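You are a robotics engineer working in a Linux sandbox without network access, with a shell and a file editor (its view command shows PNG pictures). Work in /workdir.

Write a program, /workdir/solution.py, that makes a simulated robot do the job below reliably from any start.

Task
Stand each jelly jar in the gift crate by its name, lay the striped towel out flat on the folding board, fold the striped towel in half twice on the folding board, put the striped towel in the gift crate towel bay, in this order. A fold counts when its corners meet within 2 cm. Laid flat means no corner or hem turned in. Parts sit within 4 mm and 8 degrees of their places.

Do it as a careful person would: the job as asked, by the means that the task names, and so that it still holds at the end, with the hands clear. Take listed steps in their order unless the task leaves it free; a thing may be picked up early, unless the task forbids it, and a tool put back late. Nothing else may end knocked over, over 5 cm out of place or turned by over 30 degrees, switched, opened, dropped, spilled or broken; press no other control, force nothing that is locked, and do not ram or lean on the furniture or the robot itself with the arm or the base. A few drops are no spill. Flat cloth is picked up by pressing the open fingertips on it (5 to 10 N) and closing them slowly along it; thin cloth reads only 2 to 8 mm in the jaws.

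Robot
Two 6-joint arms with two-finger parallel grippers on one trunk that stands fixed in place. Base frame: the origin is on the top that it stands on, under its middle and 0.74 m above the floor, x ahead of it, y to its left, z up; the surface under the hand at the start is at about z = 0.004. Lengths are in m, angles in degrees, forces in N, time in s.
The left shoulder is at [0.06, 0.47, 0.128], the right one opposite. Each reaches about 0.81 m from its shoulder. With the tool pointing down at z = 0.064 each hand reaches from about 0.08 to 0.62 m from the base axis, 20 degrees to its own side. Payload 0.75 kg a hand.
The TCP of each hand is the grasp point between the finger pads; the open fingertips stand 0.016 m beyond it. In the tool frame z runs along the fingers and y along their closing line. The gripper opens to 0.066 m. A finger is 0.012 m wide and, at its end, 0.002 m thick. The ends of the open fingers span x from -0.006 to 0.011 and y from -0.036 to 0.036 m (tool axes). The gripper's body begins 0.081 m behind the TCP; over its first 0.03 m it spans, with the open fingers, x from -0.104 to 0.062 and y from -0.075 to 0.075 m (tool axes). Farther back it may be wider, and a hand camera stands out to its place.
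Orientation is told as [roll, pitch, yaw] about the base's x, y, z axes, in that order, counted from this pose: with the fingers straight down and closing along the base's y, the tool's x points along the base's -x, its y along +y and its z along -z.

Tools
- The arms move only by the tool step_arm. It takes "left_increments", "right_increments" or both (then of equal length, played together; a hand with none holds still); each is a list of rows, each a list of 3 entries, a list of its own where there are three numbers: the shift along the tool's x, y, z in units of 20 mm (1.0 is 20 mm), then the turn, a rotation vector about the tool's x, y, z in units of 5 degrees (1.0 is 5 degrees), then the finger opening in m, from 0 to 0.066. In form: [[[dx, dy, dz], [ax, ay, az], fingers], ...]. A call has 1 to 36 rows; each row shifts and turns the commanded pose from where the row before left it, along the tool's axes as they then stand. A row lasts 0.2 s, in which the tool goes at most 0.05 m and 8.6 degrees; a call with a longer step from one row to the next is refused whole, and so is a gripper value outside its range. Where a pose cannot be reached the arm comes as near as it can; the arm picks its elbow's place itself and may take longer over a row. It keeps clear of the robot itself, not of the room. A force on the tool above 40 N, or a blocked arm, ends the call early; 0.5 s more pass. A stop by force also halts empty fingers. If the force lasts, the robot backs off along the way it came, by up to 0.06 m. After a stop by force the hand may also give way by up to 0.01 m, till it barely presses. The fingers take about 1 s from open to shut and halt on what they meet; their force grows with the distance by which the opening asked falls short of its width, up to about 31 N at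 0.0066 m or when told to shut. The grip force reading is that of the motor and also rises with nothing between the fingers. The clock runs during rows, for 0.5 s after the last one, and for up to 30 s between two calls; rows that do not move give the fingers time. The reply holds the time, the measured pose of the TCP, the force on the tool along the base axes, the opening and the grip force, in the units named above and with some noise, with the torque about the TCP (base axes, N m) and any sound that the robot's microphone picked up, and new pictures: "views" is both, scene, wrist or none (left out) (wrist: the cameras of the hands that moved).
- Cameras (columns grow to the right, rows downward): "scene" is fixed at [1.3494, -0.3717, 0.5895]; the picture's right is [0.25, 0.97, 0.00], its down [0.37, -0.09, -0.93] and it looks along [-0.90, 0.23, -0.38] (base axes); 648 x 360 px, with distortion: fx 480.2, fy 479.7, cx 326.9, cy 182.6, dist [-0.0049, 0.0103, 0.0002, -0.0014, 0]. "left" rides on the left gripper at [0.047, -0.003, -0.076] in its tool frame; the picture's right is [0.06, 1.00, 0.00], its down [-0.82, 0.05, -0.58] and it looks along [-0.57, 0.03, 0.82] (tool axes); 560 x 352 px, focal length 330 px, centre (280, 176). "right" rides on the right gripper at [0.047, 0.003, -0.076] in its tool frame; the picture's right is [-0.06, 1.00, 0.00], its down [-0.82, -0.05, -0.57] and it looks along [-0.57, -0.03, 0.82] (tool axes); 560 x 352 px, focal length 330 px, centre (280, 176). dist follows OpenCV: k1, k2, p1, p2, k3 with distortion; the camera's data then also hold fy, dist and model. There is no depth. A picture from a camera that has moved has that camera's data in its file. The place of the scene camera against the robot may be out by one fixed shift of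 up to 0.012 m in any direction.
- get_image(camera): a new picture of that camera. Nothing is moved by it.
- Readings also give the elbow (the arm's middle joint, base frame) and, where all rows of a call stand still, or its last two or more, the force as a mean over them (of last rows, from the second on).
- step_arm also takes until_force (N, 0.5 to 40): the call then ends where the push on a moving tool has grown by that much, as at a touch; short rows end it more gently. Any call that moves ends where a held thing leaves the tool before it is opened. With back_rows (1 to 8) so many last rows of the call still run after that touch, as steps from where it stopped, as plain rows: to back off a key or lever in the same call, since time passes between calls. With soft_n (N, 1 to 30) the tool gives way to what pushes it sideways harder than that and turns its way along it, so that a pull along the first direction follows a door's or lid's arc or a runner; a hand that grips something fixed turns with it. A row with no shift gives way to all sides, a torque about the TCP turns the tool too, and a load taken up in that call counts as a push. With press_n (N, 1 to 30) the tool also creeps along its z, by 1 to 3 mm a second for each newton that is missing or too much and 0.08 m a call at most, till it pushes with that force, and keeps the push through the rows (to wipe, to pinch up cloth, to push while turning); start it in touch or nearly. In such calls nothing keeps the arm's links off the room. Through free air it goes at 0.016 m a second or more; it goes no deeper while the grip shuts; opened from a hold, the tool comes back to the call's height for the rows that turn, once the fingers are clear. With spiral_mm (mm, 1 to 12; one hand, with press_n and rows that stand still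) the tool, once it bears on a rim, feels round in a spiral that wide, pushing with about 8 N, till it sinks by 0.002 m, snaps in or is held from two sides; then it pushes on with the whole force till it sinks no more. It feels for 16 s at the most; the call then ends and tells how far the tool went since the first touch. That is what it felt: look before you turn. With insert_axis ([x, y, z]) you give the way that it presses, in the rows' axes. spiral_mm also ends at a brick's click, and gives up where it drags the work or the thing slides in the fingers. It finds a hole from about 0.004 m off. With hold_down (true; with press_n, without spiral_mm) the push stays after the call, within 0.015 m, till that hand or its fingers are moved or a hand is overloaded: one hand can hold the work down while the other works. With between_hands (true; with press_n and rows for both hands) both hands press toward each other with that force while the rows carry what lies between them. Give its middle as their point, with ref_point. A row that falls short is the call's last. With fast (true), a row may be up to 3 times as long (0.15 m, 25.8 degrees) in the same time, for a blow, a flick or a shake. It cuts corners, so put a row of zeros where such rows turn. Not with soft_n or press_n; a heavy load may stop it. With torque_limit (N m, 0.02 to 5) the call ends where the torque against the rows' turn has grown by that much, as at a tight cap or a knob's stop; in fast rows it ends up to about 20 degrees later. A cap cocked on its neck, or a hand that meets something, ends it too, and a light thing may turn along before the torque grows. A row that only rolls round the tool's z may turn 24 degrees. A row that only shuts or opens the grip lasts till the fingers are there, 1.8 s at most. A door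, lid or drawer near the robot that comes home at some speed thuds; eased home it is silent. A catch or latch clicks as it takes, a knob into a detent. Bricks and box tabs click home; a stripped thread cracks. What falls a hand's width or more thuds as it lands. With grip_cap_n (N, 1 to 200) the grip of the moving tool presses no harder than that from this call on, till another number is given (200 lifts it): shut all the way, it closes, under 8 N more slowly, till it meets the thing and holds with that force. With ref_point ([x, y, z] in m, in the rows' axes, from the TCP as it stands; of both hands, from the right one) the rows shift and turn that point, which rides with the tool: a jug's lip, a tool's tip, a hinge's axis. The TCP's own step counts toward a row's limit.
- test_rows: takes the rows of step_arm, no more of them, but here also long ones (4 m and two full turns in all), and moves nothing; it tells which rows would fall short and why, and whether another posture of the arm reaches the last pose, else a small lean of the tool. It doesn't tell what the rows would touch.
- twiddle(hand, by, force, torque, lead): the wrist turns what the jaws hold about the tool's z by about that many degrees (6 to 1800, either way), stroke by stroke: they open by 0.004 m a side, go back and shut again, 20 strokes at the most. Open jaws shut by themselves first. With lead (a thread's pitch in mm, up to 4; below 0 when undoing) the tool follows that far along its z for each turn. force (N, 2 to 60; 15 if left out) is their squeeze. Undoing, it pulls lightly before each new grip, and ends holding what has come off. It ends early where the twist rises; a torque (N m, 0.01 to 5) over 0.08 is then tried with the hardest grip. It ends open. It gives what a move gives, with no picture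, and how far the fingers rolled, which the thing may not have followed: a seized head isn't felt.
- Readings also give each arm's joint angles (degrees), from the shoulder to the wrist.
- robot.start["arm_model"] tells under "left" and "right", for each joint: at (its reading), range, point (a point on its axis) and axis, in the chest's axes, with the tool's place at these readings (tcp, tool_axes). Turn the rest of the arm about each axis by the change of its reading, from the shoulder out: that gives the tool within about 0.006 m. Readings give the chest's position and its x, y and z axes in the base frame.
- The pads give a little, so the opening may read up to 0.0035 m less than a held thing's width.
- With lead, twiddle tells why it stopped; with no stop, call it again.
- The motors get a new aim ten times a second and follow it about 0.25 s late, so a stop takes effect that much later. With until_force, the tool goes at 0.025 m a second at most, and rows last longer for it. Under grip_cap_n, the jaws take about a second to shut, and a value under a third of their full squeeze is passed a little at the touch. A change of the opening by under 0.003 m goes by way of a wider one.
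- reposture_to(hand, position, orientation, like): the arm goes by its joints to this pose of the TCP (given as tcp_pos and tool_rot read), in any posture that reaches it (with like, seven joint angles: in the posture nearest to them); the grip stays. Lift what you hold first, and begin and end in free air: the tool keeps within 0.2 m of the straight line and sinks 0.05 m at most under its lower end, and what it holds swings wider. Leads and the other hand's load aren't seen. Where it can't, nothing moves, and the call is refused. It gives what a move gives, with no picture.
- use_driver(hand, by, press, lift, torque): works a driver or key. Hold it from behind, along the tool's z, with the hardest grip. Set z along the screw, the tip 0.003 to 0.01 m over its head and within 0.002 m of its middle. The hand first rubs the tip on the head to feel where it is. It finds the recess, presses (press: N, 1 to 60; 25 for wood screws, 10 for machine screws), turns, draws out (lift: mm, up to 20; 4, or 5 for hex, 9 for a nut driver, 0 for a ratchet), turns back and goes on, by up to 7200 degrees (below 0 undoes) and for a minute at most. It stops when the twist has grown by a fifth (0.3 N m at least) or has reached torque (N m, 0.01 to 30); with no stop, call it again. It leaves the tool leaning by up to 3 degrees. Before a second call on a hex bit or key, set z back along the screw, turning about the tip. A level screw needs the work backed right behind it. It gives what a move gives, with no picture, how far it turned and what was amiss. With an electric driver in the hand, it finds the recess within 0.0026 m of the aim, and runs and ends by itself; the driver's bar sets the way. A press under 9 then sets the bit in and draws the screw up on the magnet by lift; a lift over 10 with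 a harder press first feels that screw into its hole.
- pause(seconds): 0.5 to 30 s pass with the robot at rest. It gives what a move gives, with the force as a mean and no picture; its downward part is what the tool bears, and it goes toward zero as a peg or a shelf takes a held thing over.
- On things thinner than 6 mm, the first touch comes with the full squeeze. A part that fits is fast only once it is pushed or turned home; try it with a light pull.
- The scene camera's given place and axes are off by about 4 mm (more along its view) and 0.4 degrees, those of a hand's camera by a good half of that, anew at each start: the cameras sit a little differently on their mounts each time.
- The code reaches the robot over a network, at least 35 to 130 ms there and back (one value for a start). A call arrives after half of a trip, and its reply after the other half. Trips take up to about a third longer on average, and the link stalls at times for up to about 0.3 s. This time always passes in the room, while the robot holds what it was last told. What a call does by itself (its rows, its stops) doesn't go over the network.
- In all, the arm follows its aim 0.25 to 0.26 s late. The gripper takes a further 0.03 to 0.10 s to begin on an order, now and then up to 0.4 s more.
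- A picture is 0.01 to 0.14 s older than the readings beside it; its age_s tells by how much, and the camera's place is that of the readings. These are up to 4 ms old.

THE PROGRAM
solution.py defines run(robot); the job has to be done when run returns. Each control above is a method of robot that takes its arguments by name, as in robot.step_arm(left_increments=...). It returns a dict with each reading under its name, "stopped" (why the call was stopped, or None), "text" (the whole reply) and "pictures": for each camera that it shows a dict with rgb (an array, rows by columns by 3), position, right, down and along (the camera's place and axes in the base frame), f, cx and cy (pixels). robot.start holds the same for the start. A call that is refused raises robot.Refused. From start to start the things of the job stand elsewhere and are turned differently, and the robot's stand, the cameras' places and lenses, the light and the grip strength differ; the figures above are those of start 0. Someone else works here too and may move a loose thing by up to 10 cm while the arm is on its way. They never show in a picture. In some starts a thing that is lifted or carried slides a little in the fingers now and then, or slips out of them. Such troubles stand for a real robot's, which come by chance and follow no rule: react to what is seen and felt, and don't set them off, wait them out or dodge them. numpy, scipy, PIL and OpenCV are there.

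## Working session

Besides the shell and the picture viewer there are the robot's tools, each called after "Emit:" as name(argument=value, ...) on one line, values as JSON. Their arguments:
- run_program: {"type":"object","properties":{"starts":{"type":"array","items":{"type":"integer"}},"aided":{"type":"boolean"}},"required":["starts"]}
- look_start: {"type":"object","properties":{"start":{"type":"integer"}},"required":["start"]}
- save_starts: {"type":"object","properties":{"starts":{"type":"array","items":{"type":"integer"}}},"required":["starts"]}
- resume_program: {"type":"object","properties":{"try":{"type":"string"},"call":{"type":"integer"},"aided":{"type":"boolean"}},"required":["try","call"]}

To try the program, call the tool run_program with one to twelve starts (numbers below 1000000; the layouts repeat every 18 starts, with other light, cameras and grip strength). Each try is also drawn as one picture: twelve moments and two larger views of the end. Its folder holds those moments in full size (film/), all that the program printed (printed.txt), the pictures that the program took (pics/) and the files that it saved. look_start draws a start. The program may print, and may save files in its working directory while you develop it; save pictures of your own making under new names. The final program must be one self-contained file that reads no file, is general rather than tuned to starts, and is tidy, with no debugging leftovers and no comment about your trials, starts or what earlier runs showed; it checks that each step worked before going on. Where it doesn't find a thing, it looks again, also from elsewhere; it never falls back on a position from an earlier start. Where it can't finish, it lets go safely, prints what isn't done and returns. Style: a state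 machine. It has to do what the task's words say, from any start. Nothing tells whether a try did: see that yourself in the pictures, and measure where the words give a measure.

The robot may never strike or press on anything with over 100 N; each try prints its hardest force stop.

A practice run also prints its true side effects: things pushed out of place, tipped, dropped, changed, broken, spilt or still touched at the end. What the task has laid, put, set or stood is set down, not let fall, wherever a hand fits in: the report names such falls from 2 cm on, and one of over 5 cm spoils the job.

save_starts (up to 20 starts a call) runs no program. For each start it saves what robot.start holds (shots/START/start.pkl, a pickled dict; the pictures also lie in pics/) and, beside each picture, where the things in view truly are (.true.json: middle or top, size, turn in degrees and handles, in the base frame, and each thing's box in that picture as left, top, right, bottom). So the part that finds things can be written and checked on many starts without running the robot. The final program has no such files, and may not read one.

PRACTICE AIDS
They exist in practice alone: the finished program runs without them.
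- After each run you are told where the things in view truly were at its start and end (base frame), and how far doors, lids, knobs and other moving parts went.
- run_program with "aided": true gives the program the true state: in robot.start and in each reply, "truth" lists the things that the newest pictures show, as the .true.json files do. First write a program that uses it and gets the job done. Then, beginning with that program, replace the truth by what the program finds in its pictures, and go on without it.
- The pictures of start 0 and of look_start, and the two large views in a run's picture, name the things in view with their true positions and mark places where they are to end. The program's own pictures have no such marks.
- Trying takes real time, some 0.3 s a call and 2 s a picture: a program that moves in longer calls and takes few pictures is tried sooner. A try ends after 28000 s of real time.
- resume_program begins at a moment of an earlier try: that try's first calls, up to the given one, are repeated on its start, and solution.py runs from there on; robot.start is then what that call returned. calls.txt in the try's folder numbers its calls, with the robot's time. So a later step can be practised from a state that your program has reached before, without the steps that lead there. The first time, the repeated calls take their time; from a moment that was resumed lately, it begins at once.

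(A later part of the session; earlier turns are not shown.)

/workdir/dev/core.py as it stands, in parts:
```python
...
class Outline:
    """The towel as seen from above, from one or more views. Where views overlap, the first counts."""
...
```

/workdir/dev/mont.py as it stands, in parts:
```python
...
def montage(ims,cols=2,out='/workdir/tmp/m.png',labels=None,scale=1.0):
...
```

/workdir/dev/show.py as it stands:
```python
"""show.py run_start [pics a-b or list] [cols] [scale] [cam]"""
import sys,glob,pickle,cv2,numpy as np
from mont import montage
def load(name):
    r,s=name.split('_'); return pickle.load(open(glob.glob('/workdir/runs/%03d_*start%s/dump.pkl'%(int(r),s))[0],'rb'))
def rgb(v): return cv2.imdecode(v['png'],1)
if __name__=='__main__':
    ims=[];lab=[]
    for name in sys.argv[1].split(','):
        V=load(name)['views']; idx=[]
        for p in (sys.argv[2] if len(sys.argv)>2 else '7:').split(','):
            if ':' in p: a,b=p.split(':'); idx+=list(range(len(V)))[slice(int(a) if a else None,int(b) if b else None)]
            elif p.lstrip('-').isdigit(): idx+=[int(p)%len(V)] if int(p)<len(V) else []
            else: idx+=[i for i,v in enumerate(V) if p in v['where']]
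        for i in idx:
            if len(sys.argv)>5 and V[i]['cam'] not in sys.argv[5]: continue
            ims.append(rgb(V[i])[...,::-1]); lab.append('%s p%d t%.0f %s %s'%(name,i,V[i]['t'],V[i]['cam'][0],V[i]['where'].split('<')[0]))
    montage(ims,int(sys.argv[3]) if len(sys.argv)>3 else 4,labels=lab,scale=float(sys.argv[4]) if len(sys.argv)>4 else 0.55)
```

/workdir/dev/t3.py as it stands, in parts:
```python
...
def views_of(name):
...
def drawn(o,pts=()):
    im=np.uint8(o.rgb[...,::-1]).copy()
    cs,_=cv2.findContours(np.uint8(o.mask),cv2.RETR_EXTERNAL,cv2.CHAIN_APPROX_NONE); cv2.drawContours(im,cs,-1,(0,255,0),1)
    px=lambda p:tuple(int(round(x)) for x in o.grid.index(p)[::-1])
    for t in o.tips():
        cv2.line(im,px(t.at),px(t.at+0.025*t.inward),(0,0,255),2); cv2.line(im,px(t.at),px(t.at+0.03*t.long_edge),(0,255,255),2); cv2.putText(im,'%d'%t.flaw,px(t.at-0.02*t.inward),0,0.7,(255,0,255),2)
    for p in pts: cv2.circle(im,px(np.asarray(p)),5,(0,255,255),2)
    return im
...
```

View /workdir/tmp/m.png

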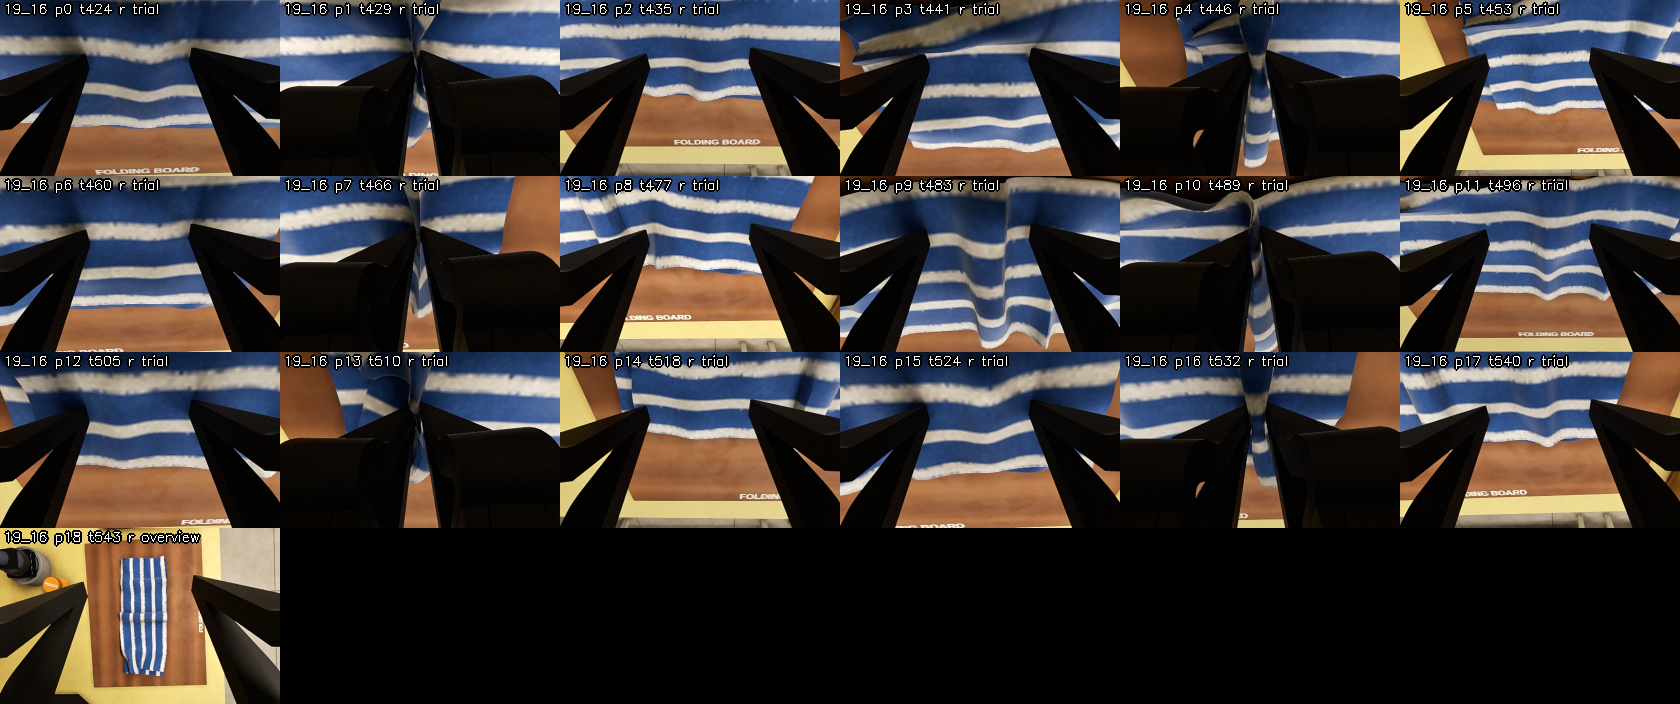

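```bash
cd /workdir/dev; python - <<'EOF'
from t3 import *
ims=[];lab=[]
for s in (0,2,3,4,5,6,7,9,10,14,16):
    V=views_of('12_%d'%s)
    for i,w in enumerate(V):
        if w.rec['where'].startswith('overview<open_diagonal') and not V[i-1].rec['where'].startswith('overview<open_diag'):
            ho=[k for k in range(i) if V[k].rec['where'].startswith('overview<hand_over')][-1]
            nx=[k for k in range(i,len(V)) if V[k].rec['where'].startswith('overview<towel')]
            for k in [ho,i]+nx[:1]:
                w=V[k]; t=w.rec['truth'].get('striped towel'); C=np.array(t['own_corners']) if t else []
                o=Outline([w],(0.3,-0.15),(0.19,0.27)); im=drawn(o,C); ims.append(im); lab.append('%d p%d %s'%(s,k,t and t['lies_open']))
            if not nx: ims.append(ims[-1]*0); lab.append('')
montage(ims,9,labels=lab,scale=0.4)
EOF
grep -h APEX ../runs/012_*/dbg.txt | cut -c1-140
```

```text
APEX -19.279968 [ 0.22   -0.1832] Tip(at=array([ 0.304 , -0.1592]), inward=array([0.9604, 0.2786]), angle=np.float64(159.29985548599223), fl
APEX -19.161636 [ 0.22   -0.2326] Tip(at=array([ 0.2902, -0.2676]), inward=array([0.9356, 0.3532]), angle=np.float64(94.73389652378732), fla
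APEX -4.5631104 [ 0.22   -0.2326] Tip(at=array([ 0.2402, -0.2051]), inward=array([ 0.9946, -0.1039]), angle=np.float64(132.16736509190218), 
APEX 15.348366 [ 0.38   -0.2346] Tip(at=array([ 0.3672, -0.255 ]), inward=array([-0.881,  0.473]), angle=np.float64(90.20776780934267), flaw
APEX -3.9939575 [ 0.22   -0.2281] Tip(at=array([ 0.2156, -0.2228]), inward=array([0.956 , 0.2935]), angle=np.float64(91.78705463642157), fla
APEX -29.513397 [ 0.22   -0.2835] Tip(at=array([ 0.2397, -0.2683]), inward=array([0.9958, 0.092 ]), angle=np.float64(96.77447720995865), fla
APEX -35.567963 [ 0.22   -0.2313] Tip(at=array([ 0.2558, -0.1942]), inward=array([ 0.9845, -0.1754]), angle=np.float64(129.5945817364372), f
APEX 8.511833 [ 0.38   -0.2313] Tip(at=array([ 0.2944, -0.2431]), inward=array([-0.738 ,  0.6748]), angle=np.float64(100.74955964597706), fl
APEX -24.313461 [ 0.22   -0.2312] Tip(at=array([ 0.2297, -0.2077]), inward=array([0.9945, 0.1044]), angle=np.float64(88.94265816093107), fla
APEX -3.630127 [ 0.22   -0.2833] None
APEX -3.630127 [ 0.22   -0.2833] None
APEX -26.423859 [ 0.22   -0.2833] Tip(at=array([ 0.2393, -0.2848]), inward=array([0.9923, 0.1241]), angle=np.float64(93.49512123427272), fla
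APEX -33.93933 [ 0.22   -0.2794] Tip(at=array([ 0.2638, -0.2953]), inward=array([0.9619, 0.2733]), angle=np.float64(96.12283372745364), flaw
APEX 15.4385605 [ 0.38   -0.2794] Tip(at=array([ 0.3569, -0.2776]), inward=array([-0.973 ,  0.2307]), angle=np.float64(92.61793868407159), f
APEX -10.633667 [ 0.22   -0.2336] Tip(at=array([ 0.313 , -0.2106]), inward=array([0.8758, 0.4826]), angle=np.float64(173.53597021894979), fl
APEX 25.694344 [ 0.38   -0.2336] Tip(at=array([ 0.3671, -0.2178]), inward=array([-0.9949,  0.1012]), angle=np.float64(90.92492828438026), fl
APEX -23.654144 [ 0.22   -0.2305] Tip(at=array([ 0.2432, -0.1664]), inward=array([0.9922, 0.1244]), angle=np.float64(93.54786548676998), fla
APEX 10.225113 [ 0.38   -0.2305] Tip(at=array([ 0.3262, -0.1912]), inward=array([-0.9993, -0.0382]), angle=np.float64(145.84033824275116), f
```

View /workdir/tmp/m.png

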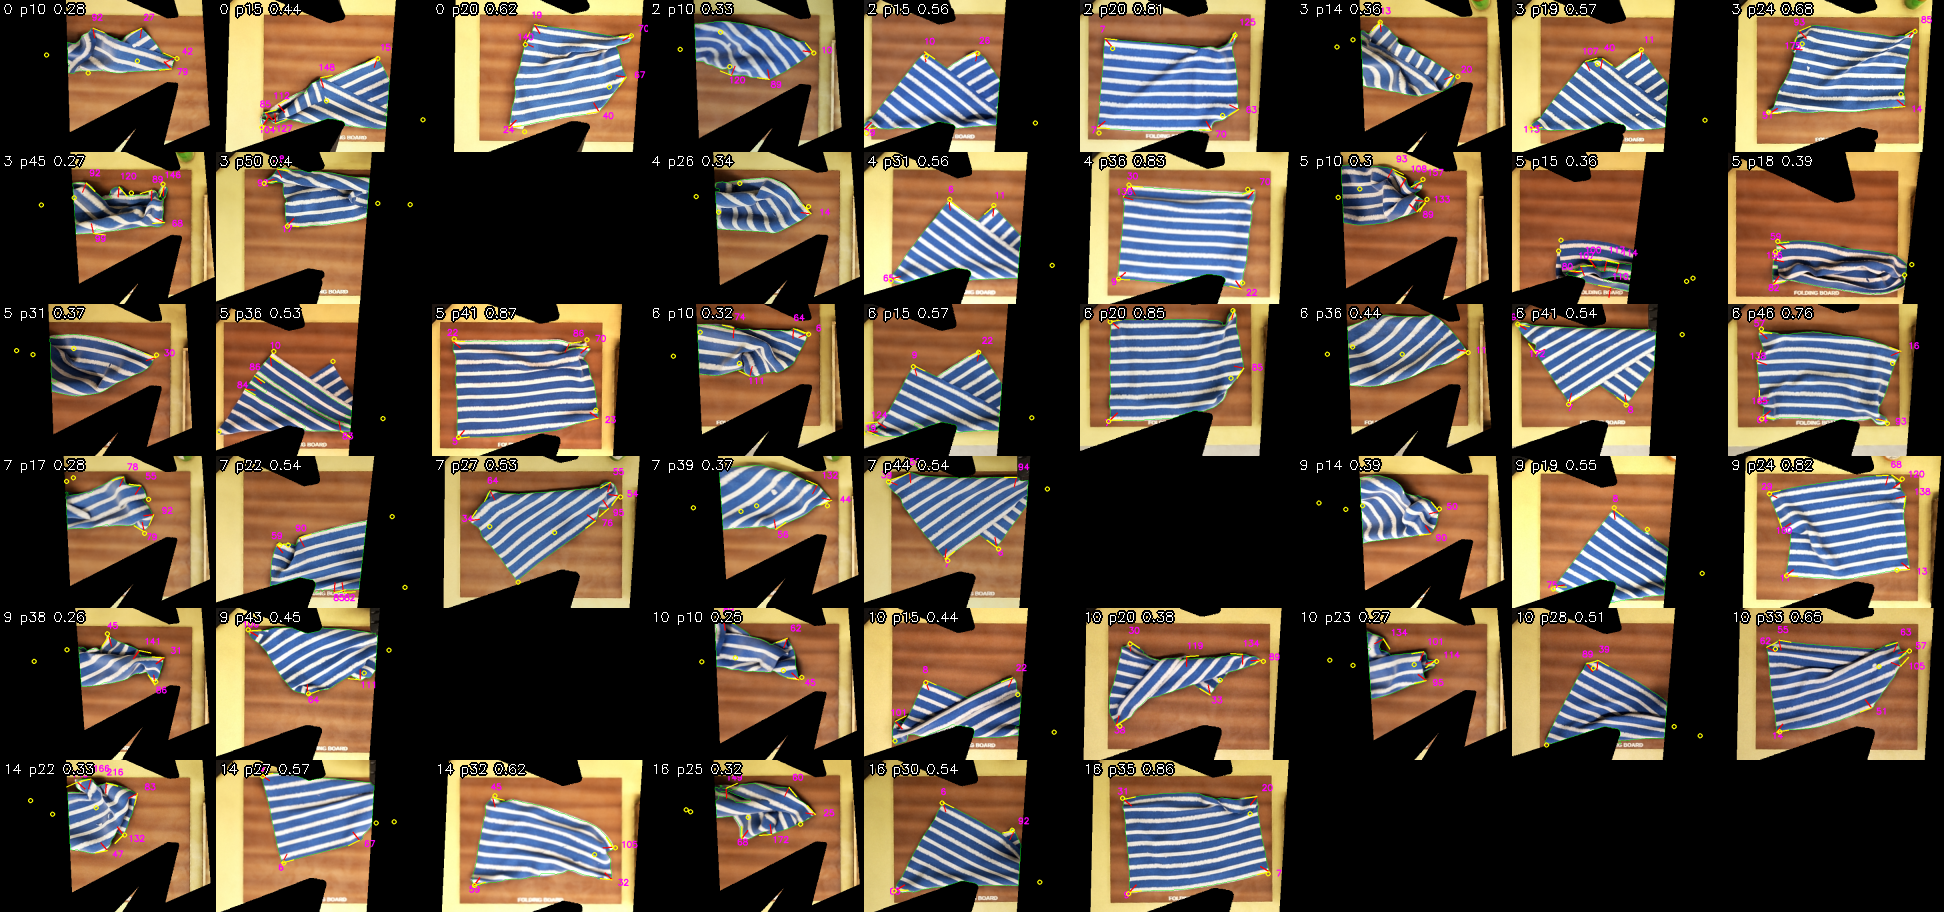

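```bash
cd /workdir/runs; grep -A40 "GRASP grape" 012_start7/dbg.txt | grep -v "^#" | cut -c1-200 | head -8; echo; grep -A60 "GRASP grape" 012_start4/dbg.txt | grep -v "^#" | cut -c1-200 | head -14; echo;  grep -A60 "GRASP mint" 012_start9/dbg.txt | grep -v "^#" | cut -c1-200 | head -14; echo; grep -A32 "GRASP peach" 012_start3/dbg.txt | cut -c1-230 | sed 's/\[\[.*\]\].*//' | tail -22
```

```text
GRASP grape left 32.05094955342712 [0. 0.] 0.01206946425040463
LID grape [0.2269 0.4452 0.0575] ([0.224, 0.447, 0.032], 0, [0.0, 0.064])
LID grape None ([0.224, 0.447, 0.032], 0, [0.0, 0.064])
GRASP grape left 32.05094955342712 [0. 0.] 0.01206946425040463
LID grape [0.227  0.4454 0.0576] ([0.224, 0.447, 0.032], 0, [0.0, 0.064])
LID grape None ([0.224, 0.447, 0.032], 0, [0.0, 0.064])
GRASP grape left 32.05094955342712 [0. 0.] 0.01206946425040463
LID grape [0.2269 0.4455 0.0577] ([0.224, 0.447, 0.032], 0, [0.0, 0.064])

GRASP grape left 34.69724419140705 [0. 0.] 0.02128226339794817
LID grape [0.2972 0.4504 0.0574] ([0.284, 0.449, 0.032], 0, [0.0, 0.064])
LID grape [0.2969 0.4502 0.0593] ([0.284, 0.449, 0.032], 0, [0.0, 0.064])
HELD grape False [0.3729 0.2874 0.0813] ([0.362, 0.29, 0.118], 0, [0.086, 0.15])
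HOLE Circle(at=array([0.3861, 0.3514, 0.037 ]), radius=np.float64(0.02350994094017917), support=np.float64(0.8131868131868132)) [0.376  0.3545]
HELD grape False [0.3842 0.3529 0.043 ] ([0.372, 0.356, 0.08], 1, [0.048, 0.112])
DOWN [0.3903 0.3507 0.011 ]
HELD grape [0.3876 0.3517 0.0139] [0.3903 0.3507 0.011 ] ([0.377, 0.354, 0.047], 1, [0.015, 0.08])
INSERT grape False
HELD grape [0.2441 0.0214 0.0781] [0.2445 0.0201 0.0792] ([0.239, 0.022, 0.113], 1, [0.081, 0.146])
GRASP grape left -28.462473746822013 [0. 0.] 0.03511582545162939
LID grape None ([0.239, 0.016, 0.037], 4, [0.004, 0.071])
GRASP grape left -28.462473746822013 [0. 0.] 0.03511582545162939
LID grape None ([0.239, 0.016, 0.037], 4, [0.004, 0.071])

GRASP mint left -36.680876806384546 [0. 0.] 0.049689899047678204
LID mint [0.146  0.1516 0.0582] ([0.135, 0.153, 0.032], 0, [0.0, 0.064])
LID mint [0.1455 0.1519 0.0606] ([0.135, 0.153, 0.032], 0, [0.0, 0.064])
HELD mint [0.4325 0.2875 0.0837] [0.4334 0.2875 0.0829] ([0.419, 0.292, 0.119], 0, [0.087, 0.151])
HOLE None [0.438  0.3545]
INSERT mint False
HELD mint [0.2522 0.0236 0.0794] [0.2504 0.0235 0.0791] ([0.245, 0.025, 0.114], 1, [0.081, 0.146])
GRASP mint left -28.43021978679846 [0. 0.] 0.03411103920728009
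LID mint [0.2488 0.0146 0.0618] ([0.239, 0.017, 0.036], 0, [0.004, 0.068])
LID mint [0.2482 0.0146 0.0641] ([0.239, 0.017, 0.036], 0, [0.004, 0.068])
HELD mint [0.431  0.2888 0.0788] [0.4318 0.2912 0.0777] ([0.418, 0.292, 0.115], 1, [0.082, 0.147])
HOLE None [0.438  0.3545]
INSERT mint False
HELD mint [0.2429 0.0231 0.0864] [0.2422 0.0218 0.0844] ([0.236, 0.024, 0.12], 1, [0.087, 0.152])

#269 t406 pick<jars<run  L3 [0.0367, 0.1245, 0.0604] [-0.7, 4.2, -29.2] F[-1.5, -2.4, 5.7] w0.043 
#270 t408 carry<pick<jars  L5 [0.0362, 0.13, 0.1328] [0.7, 5.7, -30.1] F[-0.8, -0.5, -7.6] w0.043 
#271 t410 bring<insert<jars  L9 [0.3027, 0.2853, 0.1382] [-2.2, 5.1, 4.8] F[7.1, -6.5, 1.0] w0.043 
#272 t411 settle<insert<jars  L1 [0.302, 0.2868, 0.1431] [-2.4, 4.5, 4.3] F[4.9, -4.7, -2.0] w0.043 
#273 t411 PIC69 left look_at_held<insert<jars 
HELD peach [0.3088 0.2865 0.0815] [0.3087 0.2875 0.0794] ([0.299, 0.287, 0.116], 0, [0.084, 0.149])
HOLE Circle(at=array([0.3229, 0.3531, 0.037 ]), radius=np.float64(0.023328903190985868), support=np.float64(0.978021978021978)) [0.314  0.3545]
#274 t412 carry<insert<jars  L3 [0.3157, 0.3514, 0.1445] [-3.5, 3.4, 4.3] F[9.0, -4.1, -0.4] w0.043 
#275 t413 carry<insert<jars  L2 [0.3147, 0.3522, 0.1134] [-3.9, 2.3, 4.5] F[1.2, -0.3, 3.6] w0.043 
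#276 t414 settle<insert<jars  L1 [0.3157, 0.3523, 0.1046] [-3.2, 3.4, 4.8] F[-1.3, 0.5, 1.5] w0.043 
#277 t415 settle<insert<jars  L1 [0.3149, 0.3522, 0.1045] [-3.1, 3.7, 4.9] F[-4.3, 1.9, -3.3] w0.043 
#278 t416 settle<insert<jars  L1 [0.315, 0.3521, 0.1046] [-3.1, 3.7, 5.2] F[-4.4, 2.6, -4.2] w0.043 
#279 t416 PIC70 left look_at_held<insert<jars 
HELD peach [0.3219 0.3539 0.0424] [0.3213 0.3538 0.0433] ([0.311, 0.354, 0.078], 0, [0.046, 0.11])
#280 t417 carry<insert<jars {'until_force': 10} L9 [0.3185, 0.3514, 0.0949] [-3.2, 3.0, 5.7] F[-1.6, 1.1, -0.9] w0.043 stopped in row 6 (left hand): the force on the tool changed by as much as was asked; the commanded pose now lie
DOWN [0.3259 0.3526 0.0327]
#281 t437 insert<jars<run {'press_n': 10, 'spiral_mm': 5, 'insert_axis': [-0.052335956242943835, 0.05574500356062329, 0.9970724358150529]} L4 [0.3162, 0.3494, 0.0657] [-5.0, 0.8, 5.3] F[5.6, -10.2, 11.0] w0.043  the left tool went
#282 t437 PIC71 left look_at_held<insert<jars 
HELD peach [0.3237 0.3475 0.0048] [0.3247 0.3476 0.0038] ([0.311, 0.349, 0.039], 2, [0.006, 0.071])
INSERT peach True
#283 t438 let_go<jars<run  L2 [0.3114, 0.3589, 0.0596] [-3.6, 2.2, 5.7] F[1.5, -2.8, 4.1] w0.0582 
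#284 t439 let_go<jars<run  L4 [0.3058, 0.3602, 0.1286] [-3.5, 3.9, 4.6] F[-1.0, -0.7, -5.8] w0.058 
```

```bash
cd /workdir/dev; ls; wc -l parts/*; cat parts/00_head.py parts/10_geometry.py parts/20_arm.py
```

```text
__pycache__
build.py
cal0.py
cal1.py
cal2.py
cal3.py
col0.py
common.py
core.py
debug.py
e1.py
e2.py
e3.py
e4.py
e5.py
e6.py
e7.py
fake.py
fr0.py
gs.py
hv.py
j0.py
j1.py
j2.py
kin0.py
lib0.py
mont.py
ms.py
ms2.py
ov.py
parts
ps.py
show.py
t0.py
t1.py
t2.py
t3.py
t4.py
t5.py
t6.py
x.py
zv.py
   23 parts/00_head.py
  161 parts/10_geometry.py
  243 parts/20_arm.py
   94 parts/30_board.py
  120 parts/33_crate.py
  153 parts/36_jars.py
  121 parts/40_outline.py
  143 parts/50_cloth.py
  183 parts/60_spread.py
 1241 total
"""Pack the gift crate: stand the jars by their names, spread the towel, fold it twice, put it in the bay.

Lengths are in m and angles in degrees, in the base frame. A hand's pose is the true place of the
middle of its fingertips with the tool's axes; the readings are corrected by joint offsets that are
measured on the folding board at the start.
"""
from collections import namedtuple

import cv2
import numpy as np
from scipy import ndimage
from scipy.optimize import least_squares, linear_sum_assignment
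from scipy.spatial.transform import Rotation

OPEN, SHUT = 0.066, 0.0
FINGERTIP = 0.016                       # beyond the TCP
BOARD_HALF = np.array([0.158, 0.203])
BOARD_TOP = 0.004
UP = np.array([0.0, 0.0, 1.0])


class Trouble(Exception):
    """A step did not work; the message says what was seen or felt."""
# ---------------------------------------------------------------- geometry

FINGERS_DOWN = np.diag([-1.0, 1.0, -1.0])
Pose = namedtuple("Pose", "at axes")


def turn(axis, degrees):
    """Rotation matrix about base axis 0, 1 or 2."""
    c, s = np.cos(np.radians(degrees)), np.sin(np.radians(degrees))
    i, j = (axis + 1) % 3, (axis + 2) % 3
    matrix = np.eye(3)
    matrix[i, i], matrix[i, j], matrix[j, i], matrix[j, j] = c, -s, s, c
    return matrix


def spin(degrees):
    """Rotation matrix of a rotation vector."""
    return Rotation.from_rotvec(degrees, degrees=True).as_matrix()


def spin_between(first, second):
    """Rotation vector that takes the first axes to the second, told in the first."""
    return Rotation.from_matrix(first.T @ second).as_rotvec(degrees=True)


def tool_axes(yaw, lean=0.0, way=None):
    """Fingers down with the camera looking toward `yaw`, then leaned to point toward `way` (or `yaw`)."""
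    x, y = lean * toward(yaw if way is None else way)
    return spin([y, -x, 0]) @ turn(2, yaw) @ FINGERS_DOWN


def yaw_and_lean(axes):
    """The yaw of tool axes, and their lean as a vector over the table."""
    lean = unit(axes[:2, 2]) * np.degrees(np.arccos(np.clip(-axes[2, 2], -1, 1)))
    return heading(-(spin([-lean[1], lean[0], 0]) @ axes)[:, 0]), lean


def heading(vector):
    return np.degrees(np.arctan2(vector[1], vector[0]))


def toward(degrees):
    return np.array([np.cos(np.radians(degrees)), np.sin(np.radians(degrees))])


def wrap(degrees, period=360.0):
    return (degrees + period / 2) % period - period / 2


def length(vector):
    return np.linalg.norm(vector, axis=-1)


def unit(vector):
    return vector / np.maximum(length(vector), 1e-12)[..., None]


def at_height(points, z):
    points = np.asarray(points, float)[..., :2]
    return np.concatenate([points, np.full(points.shape[:-1] + (1,), z)], axis=-1)


class Frame(namedtuple("Frame", "centre yaw")):
    """Place and turn of a thing on the table."""

    def place(self, local):
        return self.centre + np.asarray(local, float) @ turn(2, self.yaw)[:2, :2].T

    def local(self, points):
        return (np.asarray(points, float)[..., :2] - self.centre) @ turn(2, self.yaw)[:2, :2]

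    def corners(self, half):
        return self.place(np.array([[-1, -1], [1, -1], [1, 1], [-1, 1]]) * half)


class Grid:
    """A raster over the table: rows run along x, columns along y."""

    def __init__(self, centre, half, cell):
        count = np.round(np.broadcast_to(half, 2) / cell).astype(int)
        self.origin, self.cell, self.shape = np.asarray(centre[:2]) - count * cell, cell, tuple(2 * count + 1)

    def points(self):
        return self.place(np.moveaxis(np.indices(self.shape), 0, -1))

    def place(self, index):
        return self.origin + np.asarray(index) * self.cell

    def index(self, points):
        return (np.asarray(points)[..., :2] - self.origin) / self.cell

    def read(self, raster, points):
        index = np.moveaxis(self.index(points), -1, 0)
        return ndimage.map_coordinates(raster.astype(np.float32), index, order=1)


class View:
    """A picture with the camera that took it. `axes` holds right, down and along as columns."""

    def __init__(self, picture):
        self.rgb = np.asarray(picture["rgb"], np.uint8)
        self.at = np.array(picture["position"], float)
        axes = np.array([picture["right"], picture["down"], picture["along"]], float).T
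        self.axes = Rotation.from_matrix(axes).as_matrix()
        self.focal = np.array([picture["f"], picture.get("fy", picture["f"])], float)
        self.middle = np.array([picture["cx"], picture["cy"]], float) - 0.5
        self.distortion = np.array(picture.get("dist", np.zeros(5)), float)

    def project(self, points):
        """Pixels (column, row) of points; far outside the picture for points behind the camera."""
        seen = (np.asarray(points) - self.at) @ self.axes
        depth = np.maximum(seen[..., 2], 1e-6)
        x, y = np.clip(seen[..., 0] / depth, -2, 2), np.clip(seen[..., 1] / depth, -2, 2)
        k1, k2, p1, p2, k3 = self.distortion
        r2 = np.minimum(x * x + y * y, 1.0)
        radial = 1 + r2 * (k1 + r2 * (k2 + r2 * k3))
        bent = np.stack([x * radial + 2 * p1 * x * y + p2 * (r2 + 2 * x * x),
                         y * radial + p1 * (r2 + 2 * y * y) + 2 * p2 * x * y], axis=-1)
        return np.where(seen[..., 2:] > 0.005, bent * self.focal + self.middle, -1e4)

    def sights(self, pixels):
        """Directions of pixels in the camera's own axes."""
        flat = (np.asarray(pixels, float) - self.middle) / self.focal
        if self.distortion.any() and flat.size:
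            flat = cv2.undistortPoints(flat.reshape(-1, 1, 2), np.eye(3), self.distortion).reshape(flat.shape)
        return at_height(flat, 1.0)

    def on_level(self, pixels, z):
        rays = self.sights(pixels) @ self.axes.T
        return (self.at + rays * (z - self.at[2]) / np.minimum(rays[..., 2:], -1e-6))[..., :2]

    def colours(self, pixels):
        """Colours at a two-dimensional array of pixels; black outside the picture."""
        return cv2.remap(self.rgb.astype(np.float32), pixels.astype(np.float32), None, cv2.INTER_LINEAR)

    def from_above(self, grid, z):
        return self.colours(self.project(at_height(grid.points(), z)))


def disc(radius):
    return np.uint8(length(np.moveaxis(np.indices((2 * radius + 1,) * 2), 0, -1) - radius) <= radius + 0.3)


def hsv(rgb):
    """Hue in degrees, saturation and brightness from 0 to 1."""
    return np.moveaxis(cv2.cvtColor(np.float32(rgb) / 255, cv2.COLOR_RGB2HSV), -1, 0)


def is_board(rgb):
    hue, saturation, brightness = hsv(rgb)
    return (hue > 10) & (hue < 32) & (saturation > 0.3) & (brightness > 0.2)


def is_table(rgb):
    hue, saturation, brightness = hsv(rgb)
    return (hue > 38) & (hue < 70) & (saturation > 0.14) & (brightness > 0.35)


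def is_wood(rgb):
    hue, saturation, _ = hsv(rgb)
    return (hue > 5) & (hue < 60) & (saturation > 0.1)
# ---------------------------------------------------------------- arms

Goal = namedtuple("Goal", "at axes opening", defaults=(None, None, None))    # None: stays as it is


class Arm:
    """Kinematics, calibration and state of one arm."""

    UPPER_ARM = np.array([0.06, 0.0, 0.30])
    FOREARM = 0.30
    HAND = 0.1997 + FINGERTIP
    WRIST_TO_TOOL = turn(1, 90)
    CAMERA_AT = np.array([0.047, 0.0, -0.076 - FINGERTIP])
    CAMERA_PITCH = 35.0

    def __init__(self, name, start):
        model = start["arm_model"][name]
        self.name = name
        self.side = 1.0 if name == "left" else -1.0
        self.senses = np.array([-self.side, 1, 1, -self.side, 1, -self.side])
        self.shoulder = np.add(start["chest position"], model["point"][1])
        self.limits = np.delete(model["range"], 2, axis=0)
        self.errors = np.zeros(12)      # joint offsets, then the camera's turn and shift on its mount
        self.opening = OPEN
        self.take_readings(start)
        self.aim = self.reading         # the commanded pose, in the readings' terms
        self.goal = self.pose           # where the last move was to end, in true terms

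    def take_readings(self, reply):
        axes = Rotation.from_euler("xyz", reply[self.name + "_tool_rot"], degrees=True).as_matrix() @ FINGERS_DOWN
        self.reading = Pose(np.array(reply[self.name + "_tcp_pos"]) + FINGERTIP * axes[:, 2], axes)
        self.joints = np.delete(reply[self.name + "_joint angles"], 2)
        self.width = reply[self.name + "_grip_width"]
        self.force = np.array(reply[self.name + "_ft_force"])
        self.twist = reply[self.name + "_torque"] @ axes[:, 0]      # that one fingertip bearing more gives

    def forward(self, joints):
        q = joints * self.senses
        upper = turn(2, q[0]) @ turn(1, q[1])
        lower = upper @ turn(1, q[2] - 90)
        hand = lower @ turn(0, q[3]) @ turn(1, q[4]) @ turn(0, q[5])
        at = self.shoulder + upper @ self.UPPER_ARM + self.FOREARM * lower[:, 0] + self.HAND * hand[:, 0]
        return Pose(at, hand @ self.WRIST_TO_TOOL)

    def inverse(self, pose):
        """Joint angles for a pose, with the arm stretched toward it where it is out of reach."""
        wrist = pose.at - self.HAND * pose.axes[:, 2] - self.shoulder
        span, upper = length(wrist), length(self.UPPER_ARM)
        rise = np.degrees(np.arcsin(wrist[2] / span))
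        at_shoulder, at_wrist = (np.degrees(np.arccos(np.clip((a * a + span * span - b * b) / (2 * a * span), -1, 1)))
                                 for a, b in ((upper, self.FOREARM), (self.FOREARM, upper)))
        shoulder = heading(self.UPPER_ARM[::2]) - rise - at_shoulder
        slope = at_wrist - rise
        hand = (turn(2, heading(wrist)) @ turn(1, slope)).T @ pose.axes @ self.WRIST_TO_TOOL.T
        wrist_joints = np.degrees([np.arctan2(hand[1, 0], -hand[2, 0]), np.arccos(np.clip(hand[0, 0], -1, 1)),
                                   np.arctan2(hand[0, 1], hand[0, 2])])
        return np.array([heading(wrist), shoulder, slope + 90 - shoulder, *wrist_joints]) * self.senses

    def offset_by(self, pose, joints, offsets):
        """The pose, carried along with the hand as the joints turn by the offsets."""
        before, after = self.forward(joints), self.forward(joints + offsets)
        change = after.axes @ before.axes.T
        return Pose(after.at + change @ (pose.at - before.at), change @ pose.axes)

    @property
    def pose(self):
        return self.offset_by(self.reading, self.joints, self.errors[:6])

    def as_read(self, pose):
        return self.offset_by(pose, self.inverse(pose), -self.errors[:6])

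    def camera(self, told, joints, errors):
        """True pose of the hand camera from the one that came with its picture."""
        at, axes = self.offset_by(told, joints, errors[:6])
        return Pose(at + axes @ errors[9:], axes @ spin(errors[6:9]))

    def reaches(self, pose):
        """Whether the arm gets there with room to spare, short of a stretched elbow or a straight wrist."""
        joints = self.inverse(pose) - self.errors[:6]
        inside = (joints > self.limits[:, 0] + 4) & (joints < self.limits[:, 1] - 4)
        return inside.all() and joints[2] > 32 and joints[4] > 15 and abs(joints[3]) < 100

    def upright(self, at, yaw, least=0.0):
        """The pose at this place and yaw that leans no farther away from the shoulder than it has to."""
        for lean in np.arange(least, 81, 2.0):
            pose = Pose(np.array(at, float), tool_axes(yaw, lean, self.bearing(at)))
            if self.reaches(pose):
                return pose
        raise Trouble(f"the {self.name} hand does not reach {np.round(at, 2)}")

    def level(self, at, yaw, most):
        """The most upright pose at this place and yaw that has both fingertips equally high, or None."""
        for lean in sorted(np.arange(-most, most + 1, 2.0), key=abs):
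            pose = Pose(np.array(at, float), tool_axes(yaw, lean))
            if self.reaches(pose):
                return pose
        return None

    def roll(self, at, yaw):
        """About how far the wrist is turned from its middle at this place and yaw."""
        return wrap(yaw - self.bearing(at))

    def bearing(self, point):
        return heading(np.asarray(point)[:2] - self.shoulder[:2])

    def viewpoint(self, target, yaw, lean, distance):
        """The pose in which the camera looks at the target from that distance."""
        sight = tool_axes(yaw, lean + self.CAMERA_PITCH)[:, 2]
        axes = tool_axes(yaw, lean)
        return Pose(target - distance * sight - axes @ self.CAMERA_AT, axes)

    def by_least_turn(self, yaws):
        now = self.roll(self.goal.at, yaw_and_lean(self.goal.axes)[0])
        return sorted(yaws, key=lambda yaw: abs(self.roll(self.goal.at, yaw) - now))

    def vantage(self, target, distance, yaws, least_lean=-35):
        """A viewpoint in reach that looks as steeply down as it can, from one of these yaws."""
        for reach in distance * np.array([1.0, 0.9, 0.8, 0.7, 0.6]):
            for lean in range(least_lean, least_lean + 35 if reach > 0.75 * distance else 40, 5):
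                for yaw in yaws:
                    pose = self.viewpoint(target, yaw, lean, reach)
                    if self.reaches(pose) and self.is_clear(pose):
                        return pose
        raise Trouble(f"the {self.name} camera finds no view of {np.round(target, 2)}")

    def is_clear(self, pose):
        """Whether the hand keeps away from the table, its own shoulder and the pole in the middle."""
        hand = pose.at - np.outer([0.0, 0.1, 0.2], pose.axes[:, 2])
        return (pose.at[2] > 0.1 and length(hand[:, :2] - self.shoulder[:2]).min() > 0.13
                and length(hand[:, :2]).min() > 0.15)

    def between(self, start, end, share):
        """A pose on the straight way between two others, which does not turn the wrist through its stop."""
        (yaw, lean), (end_yaw, end_lean) = yaw_and_lean(start.axes), yaw_and_lean(end.axes)
        yaw += share * (self.roll(end.at, end_yaw) - self.roll(start.at, yaw)
                        + wrap(self.bearing(end.at) - self.bearing(start.at)))
        lean = lean + share * (end_lean - lean)
        return Pose(start.at + share * (end.at - start.at), tool_axes(yaw, length(lean), heading(lean)))

    def rows_to(self, goal, count):
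        """`count` rows of step_arm along the straight way to the goal."""
        start, opening = self.goal, self.opening
        left_over = self.as_read(start)
        lag = self.aim.at - left_over.at, spin_between(left_over.axes, self.aim.axes)
        rows = []
        for share in np.arange(1, count + 1) / count:
            at, axes = self.as_read(self.between(start, goal, share))
            aim = Pose(at + (1 - share) * lag[0], axes @ spin((1 - share) * lag[1]))
            shift = aim.at - self.aim.at - FINGERTIP * (aim.axes[:, 2] - self.aim.axes[:, 2])
            self.opening = opening + share * (goal.opening - opening)
            rows.append([(shift @ self.aim.axes / 0.02).tolist(), (spin_between(self.aim.axes, aim.axes) / 5).tolist(),
                         float(np.clip(self.opening, SHUT, OPEN))])
            self.aim = aim
        self.goal = Pose(goal.at, goal.axes)
        return rows

    def complete(self, goal):
        goal = Goal(*goal)
        return Goal(self.goal.at if goal.at is None else np.array(goal.at, float),
                    self.goal.axes if goal.axes is None else goal.axes,
                    self.opening if goal.opening is None else goal.opening)

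    def rows_needed(self, goal, speed):
        """Rows that keep a move within the speed and within what a row may do."""
        poses = [self.aim] + [self.as_read(self.between(self.goal, goal, share)) for share in np.arange(7) / 6]
        angles, ways = np.array([(length(spin_between(a.axes, b.axes)), length(a.at - b.at))
                                 for a, b in zip(poses, poses[1:])]).T
        angle = angles[0] + 6 * angles[1:].max()
        way = ways[0] + 6 * ways[1:].max() + FINGERTIP * np.radians(angle)
        return int(np.ceil(max(way / min(0.2 * speed, 0.045), angle / 7.8, 1e-3)))


class Rig:
    """Both arms and the cameras, in true terms."""

    MOST_ROWS = 36

    def __init__(self, robot):
        self.robot = robot
        self.left, self.right = Arm("left", robot.start), Arm("right", robot.start)
        self.arms = (self.left, self.right)
        self.scene_errors = np.zeros(6)     # the scene camera's turn and shift

    def other(self, arm):
        return self.right if arm is self.left else self.left

    def move(self, paths, speed=0.2, least_rows=1, rest=0, **options):
        """Take each arm through its goals, in step with the other. Returns why it was stopped, or None."""
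        rows = {arm: [] for arm in paths}
        for leg in zip(*paths.values()):
            goals = {arm: arm.complete(goal) for arm, goal in zip(paths, leg)}
            count = max(least_rows, *(arm.rows_needed(goal, speed) for arm, goal in goals.items()))
            for arm, goal in goals.items():
                rows[arm] += arm.rows_to(goal, count)
        for arm in paths:
            rows[arm] += [[[0, 0, 0], [0, 0, 0], rows[arm][-1][2]]] * rest
        for first in range(0, max(map(len, rows.values())), self.MOST_ROWS):
            call = {arm.name + "_increments": rows[arm][first:first + self.MOST_ROWS] for arm in paths}
            reply = self.robot.step_arm(**call, views="none", **options)
            for arm in self.arms:
                arm.take_readings(reply)
            if reply["stopped"] or "press_n" in options:
                for arm in paths:
                    arm.aim, arm.goal = arm.reading, arm.pose
            if reply["stopped"]:
                return reply["stopped"]
        return None

    def go(self, arm, *goals, **options):
        return self.move({arm: goals}, **options)

    def travel(self, arm, pose, opening=None):
        """Take a free hand to a pose and let it come to rest."""
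        self.go(arm, Goal(*pose, opening), speed=0.25, rest=1)

    def park(self, *arms):
        self.move({arm: [Goal([0.3, arm.side * 0.4, 0.25], tool_axes(-arm.side * 30), OPEN)] for arm in arms}, 0.25)

    def settle(self, arms, within=0.0015, tries=3):
        """Make up for sag and friction until the readings agree with the last goals."""
        for _ in range(tries):
            off = [arm for arm in arms if length(arm.pose.at - arm.goal.at) > within
                   or length(spin_between(arm.pose.axes, arm.goal.axes)) > 600 * within]
            if not off:
                return
            for arm in off:
                arm.aim = arm.reading
            self.move({arm: [Goal()] for arm in off})

    def look(self, arm=None):
        """A new picture from an arm's camera, or from the scene camera."""
        name = arm.name if arm else "scene"
        view = View(self.robot.get_image(camera=name)["pictures"][name])
        view.arm, view.told = arm, Pose(view.at, view.axes)
        view.joints = arm.joints if arm else None
        view.at, view.axes = self.camera(view, arm.errors if arm else self.scene_errors)
        return view

    @staticmethod
    def camera(view, errors):
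        if view.arm:
            return view.arm.camera(view.told, view.joints, errors)
        return Pose(view.told.at + errors[3:], view.told.axes @ spin(errors[:3]))
```

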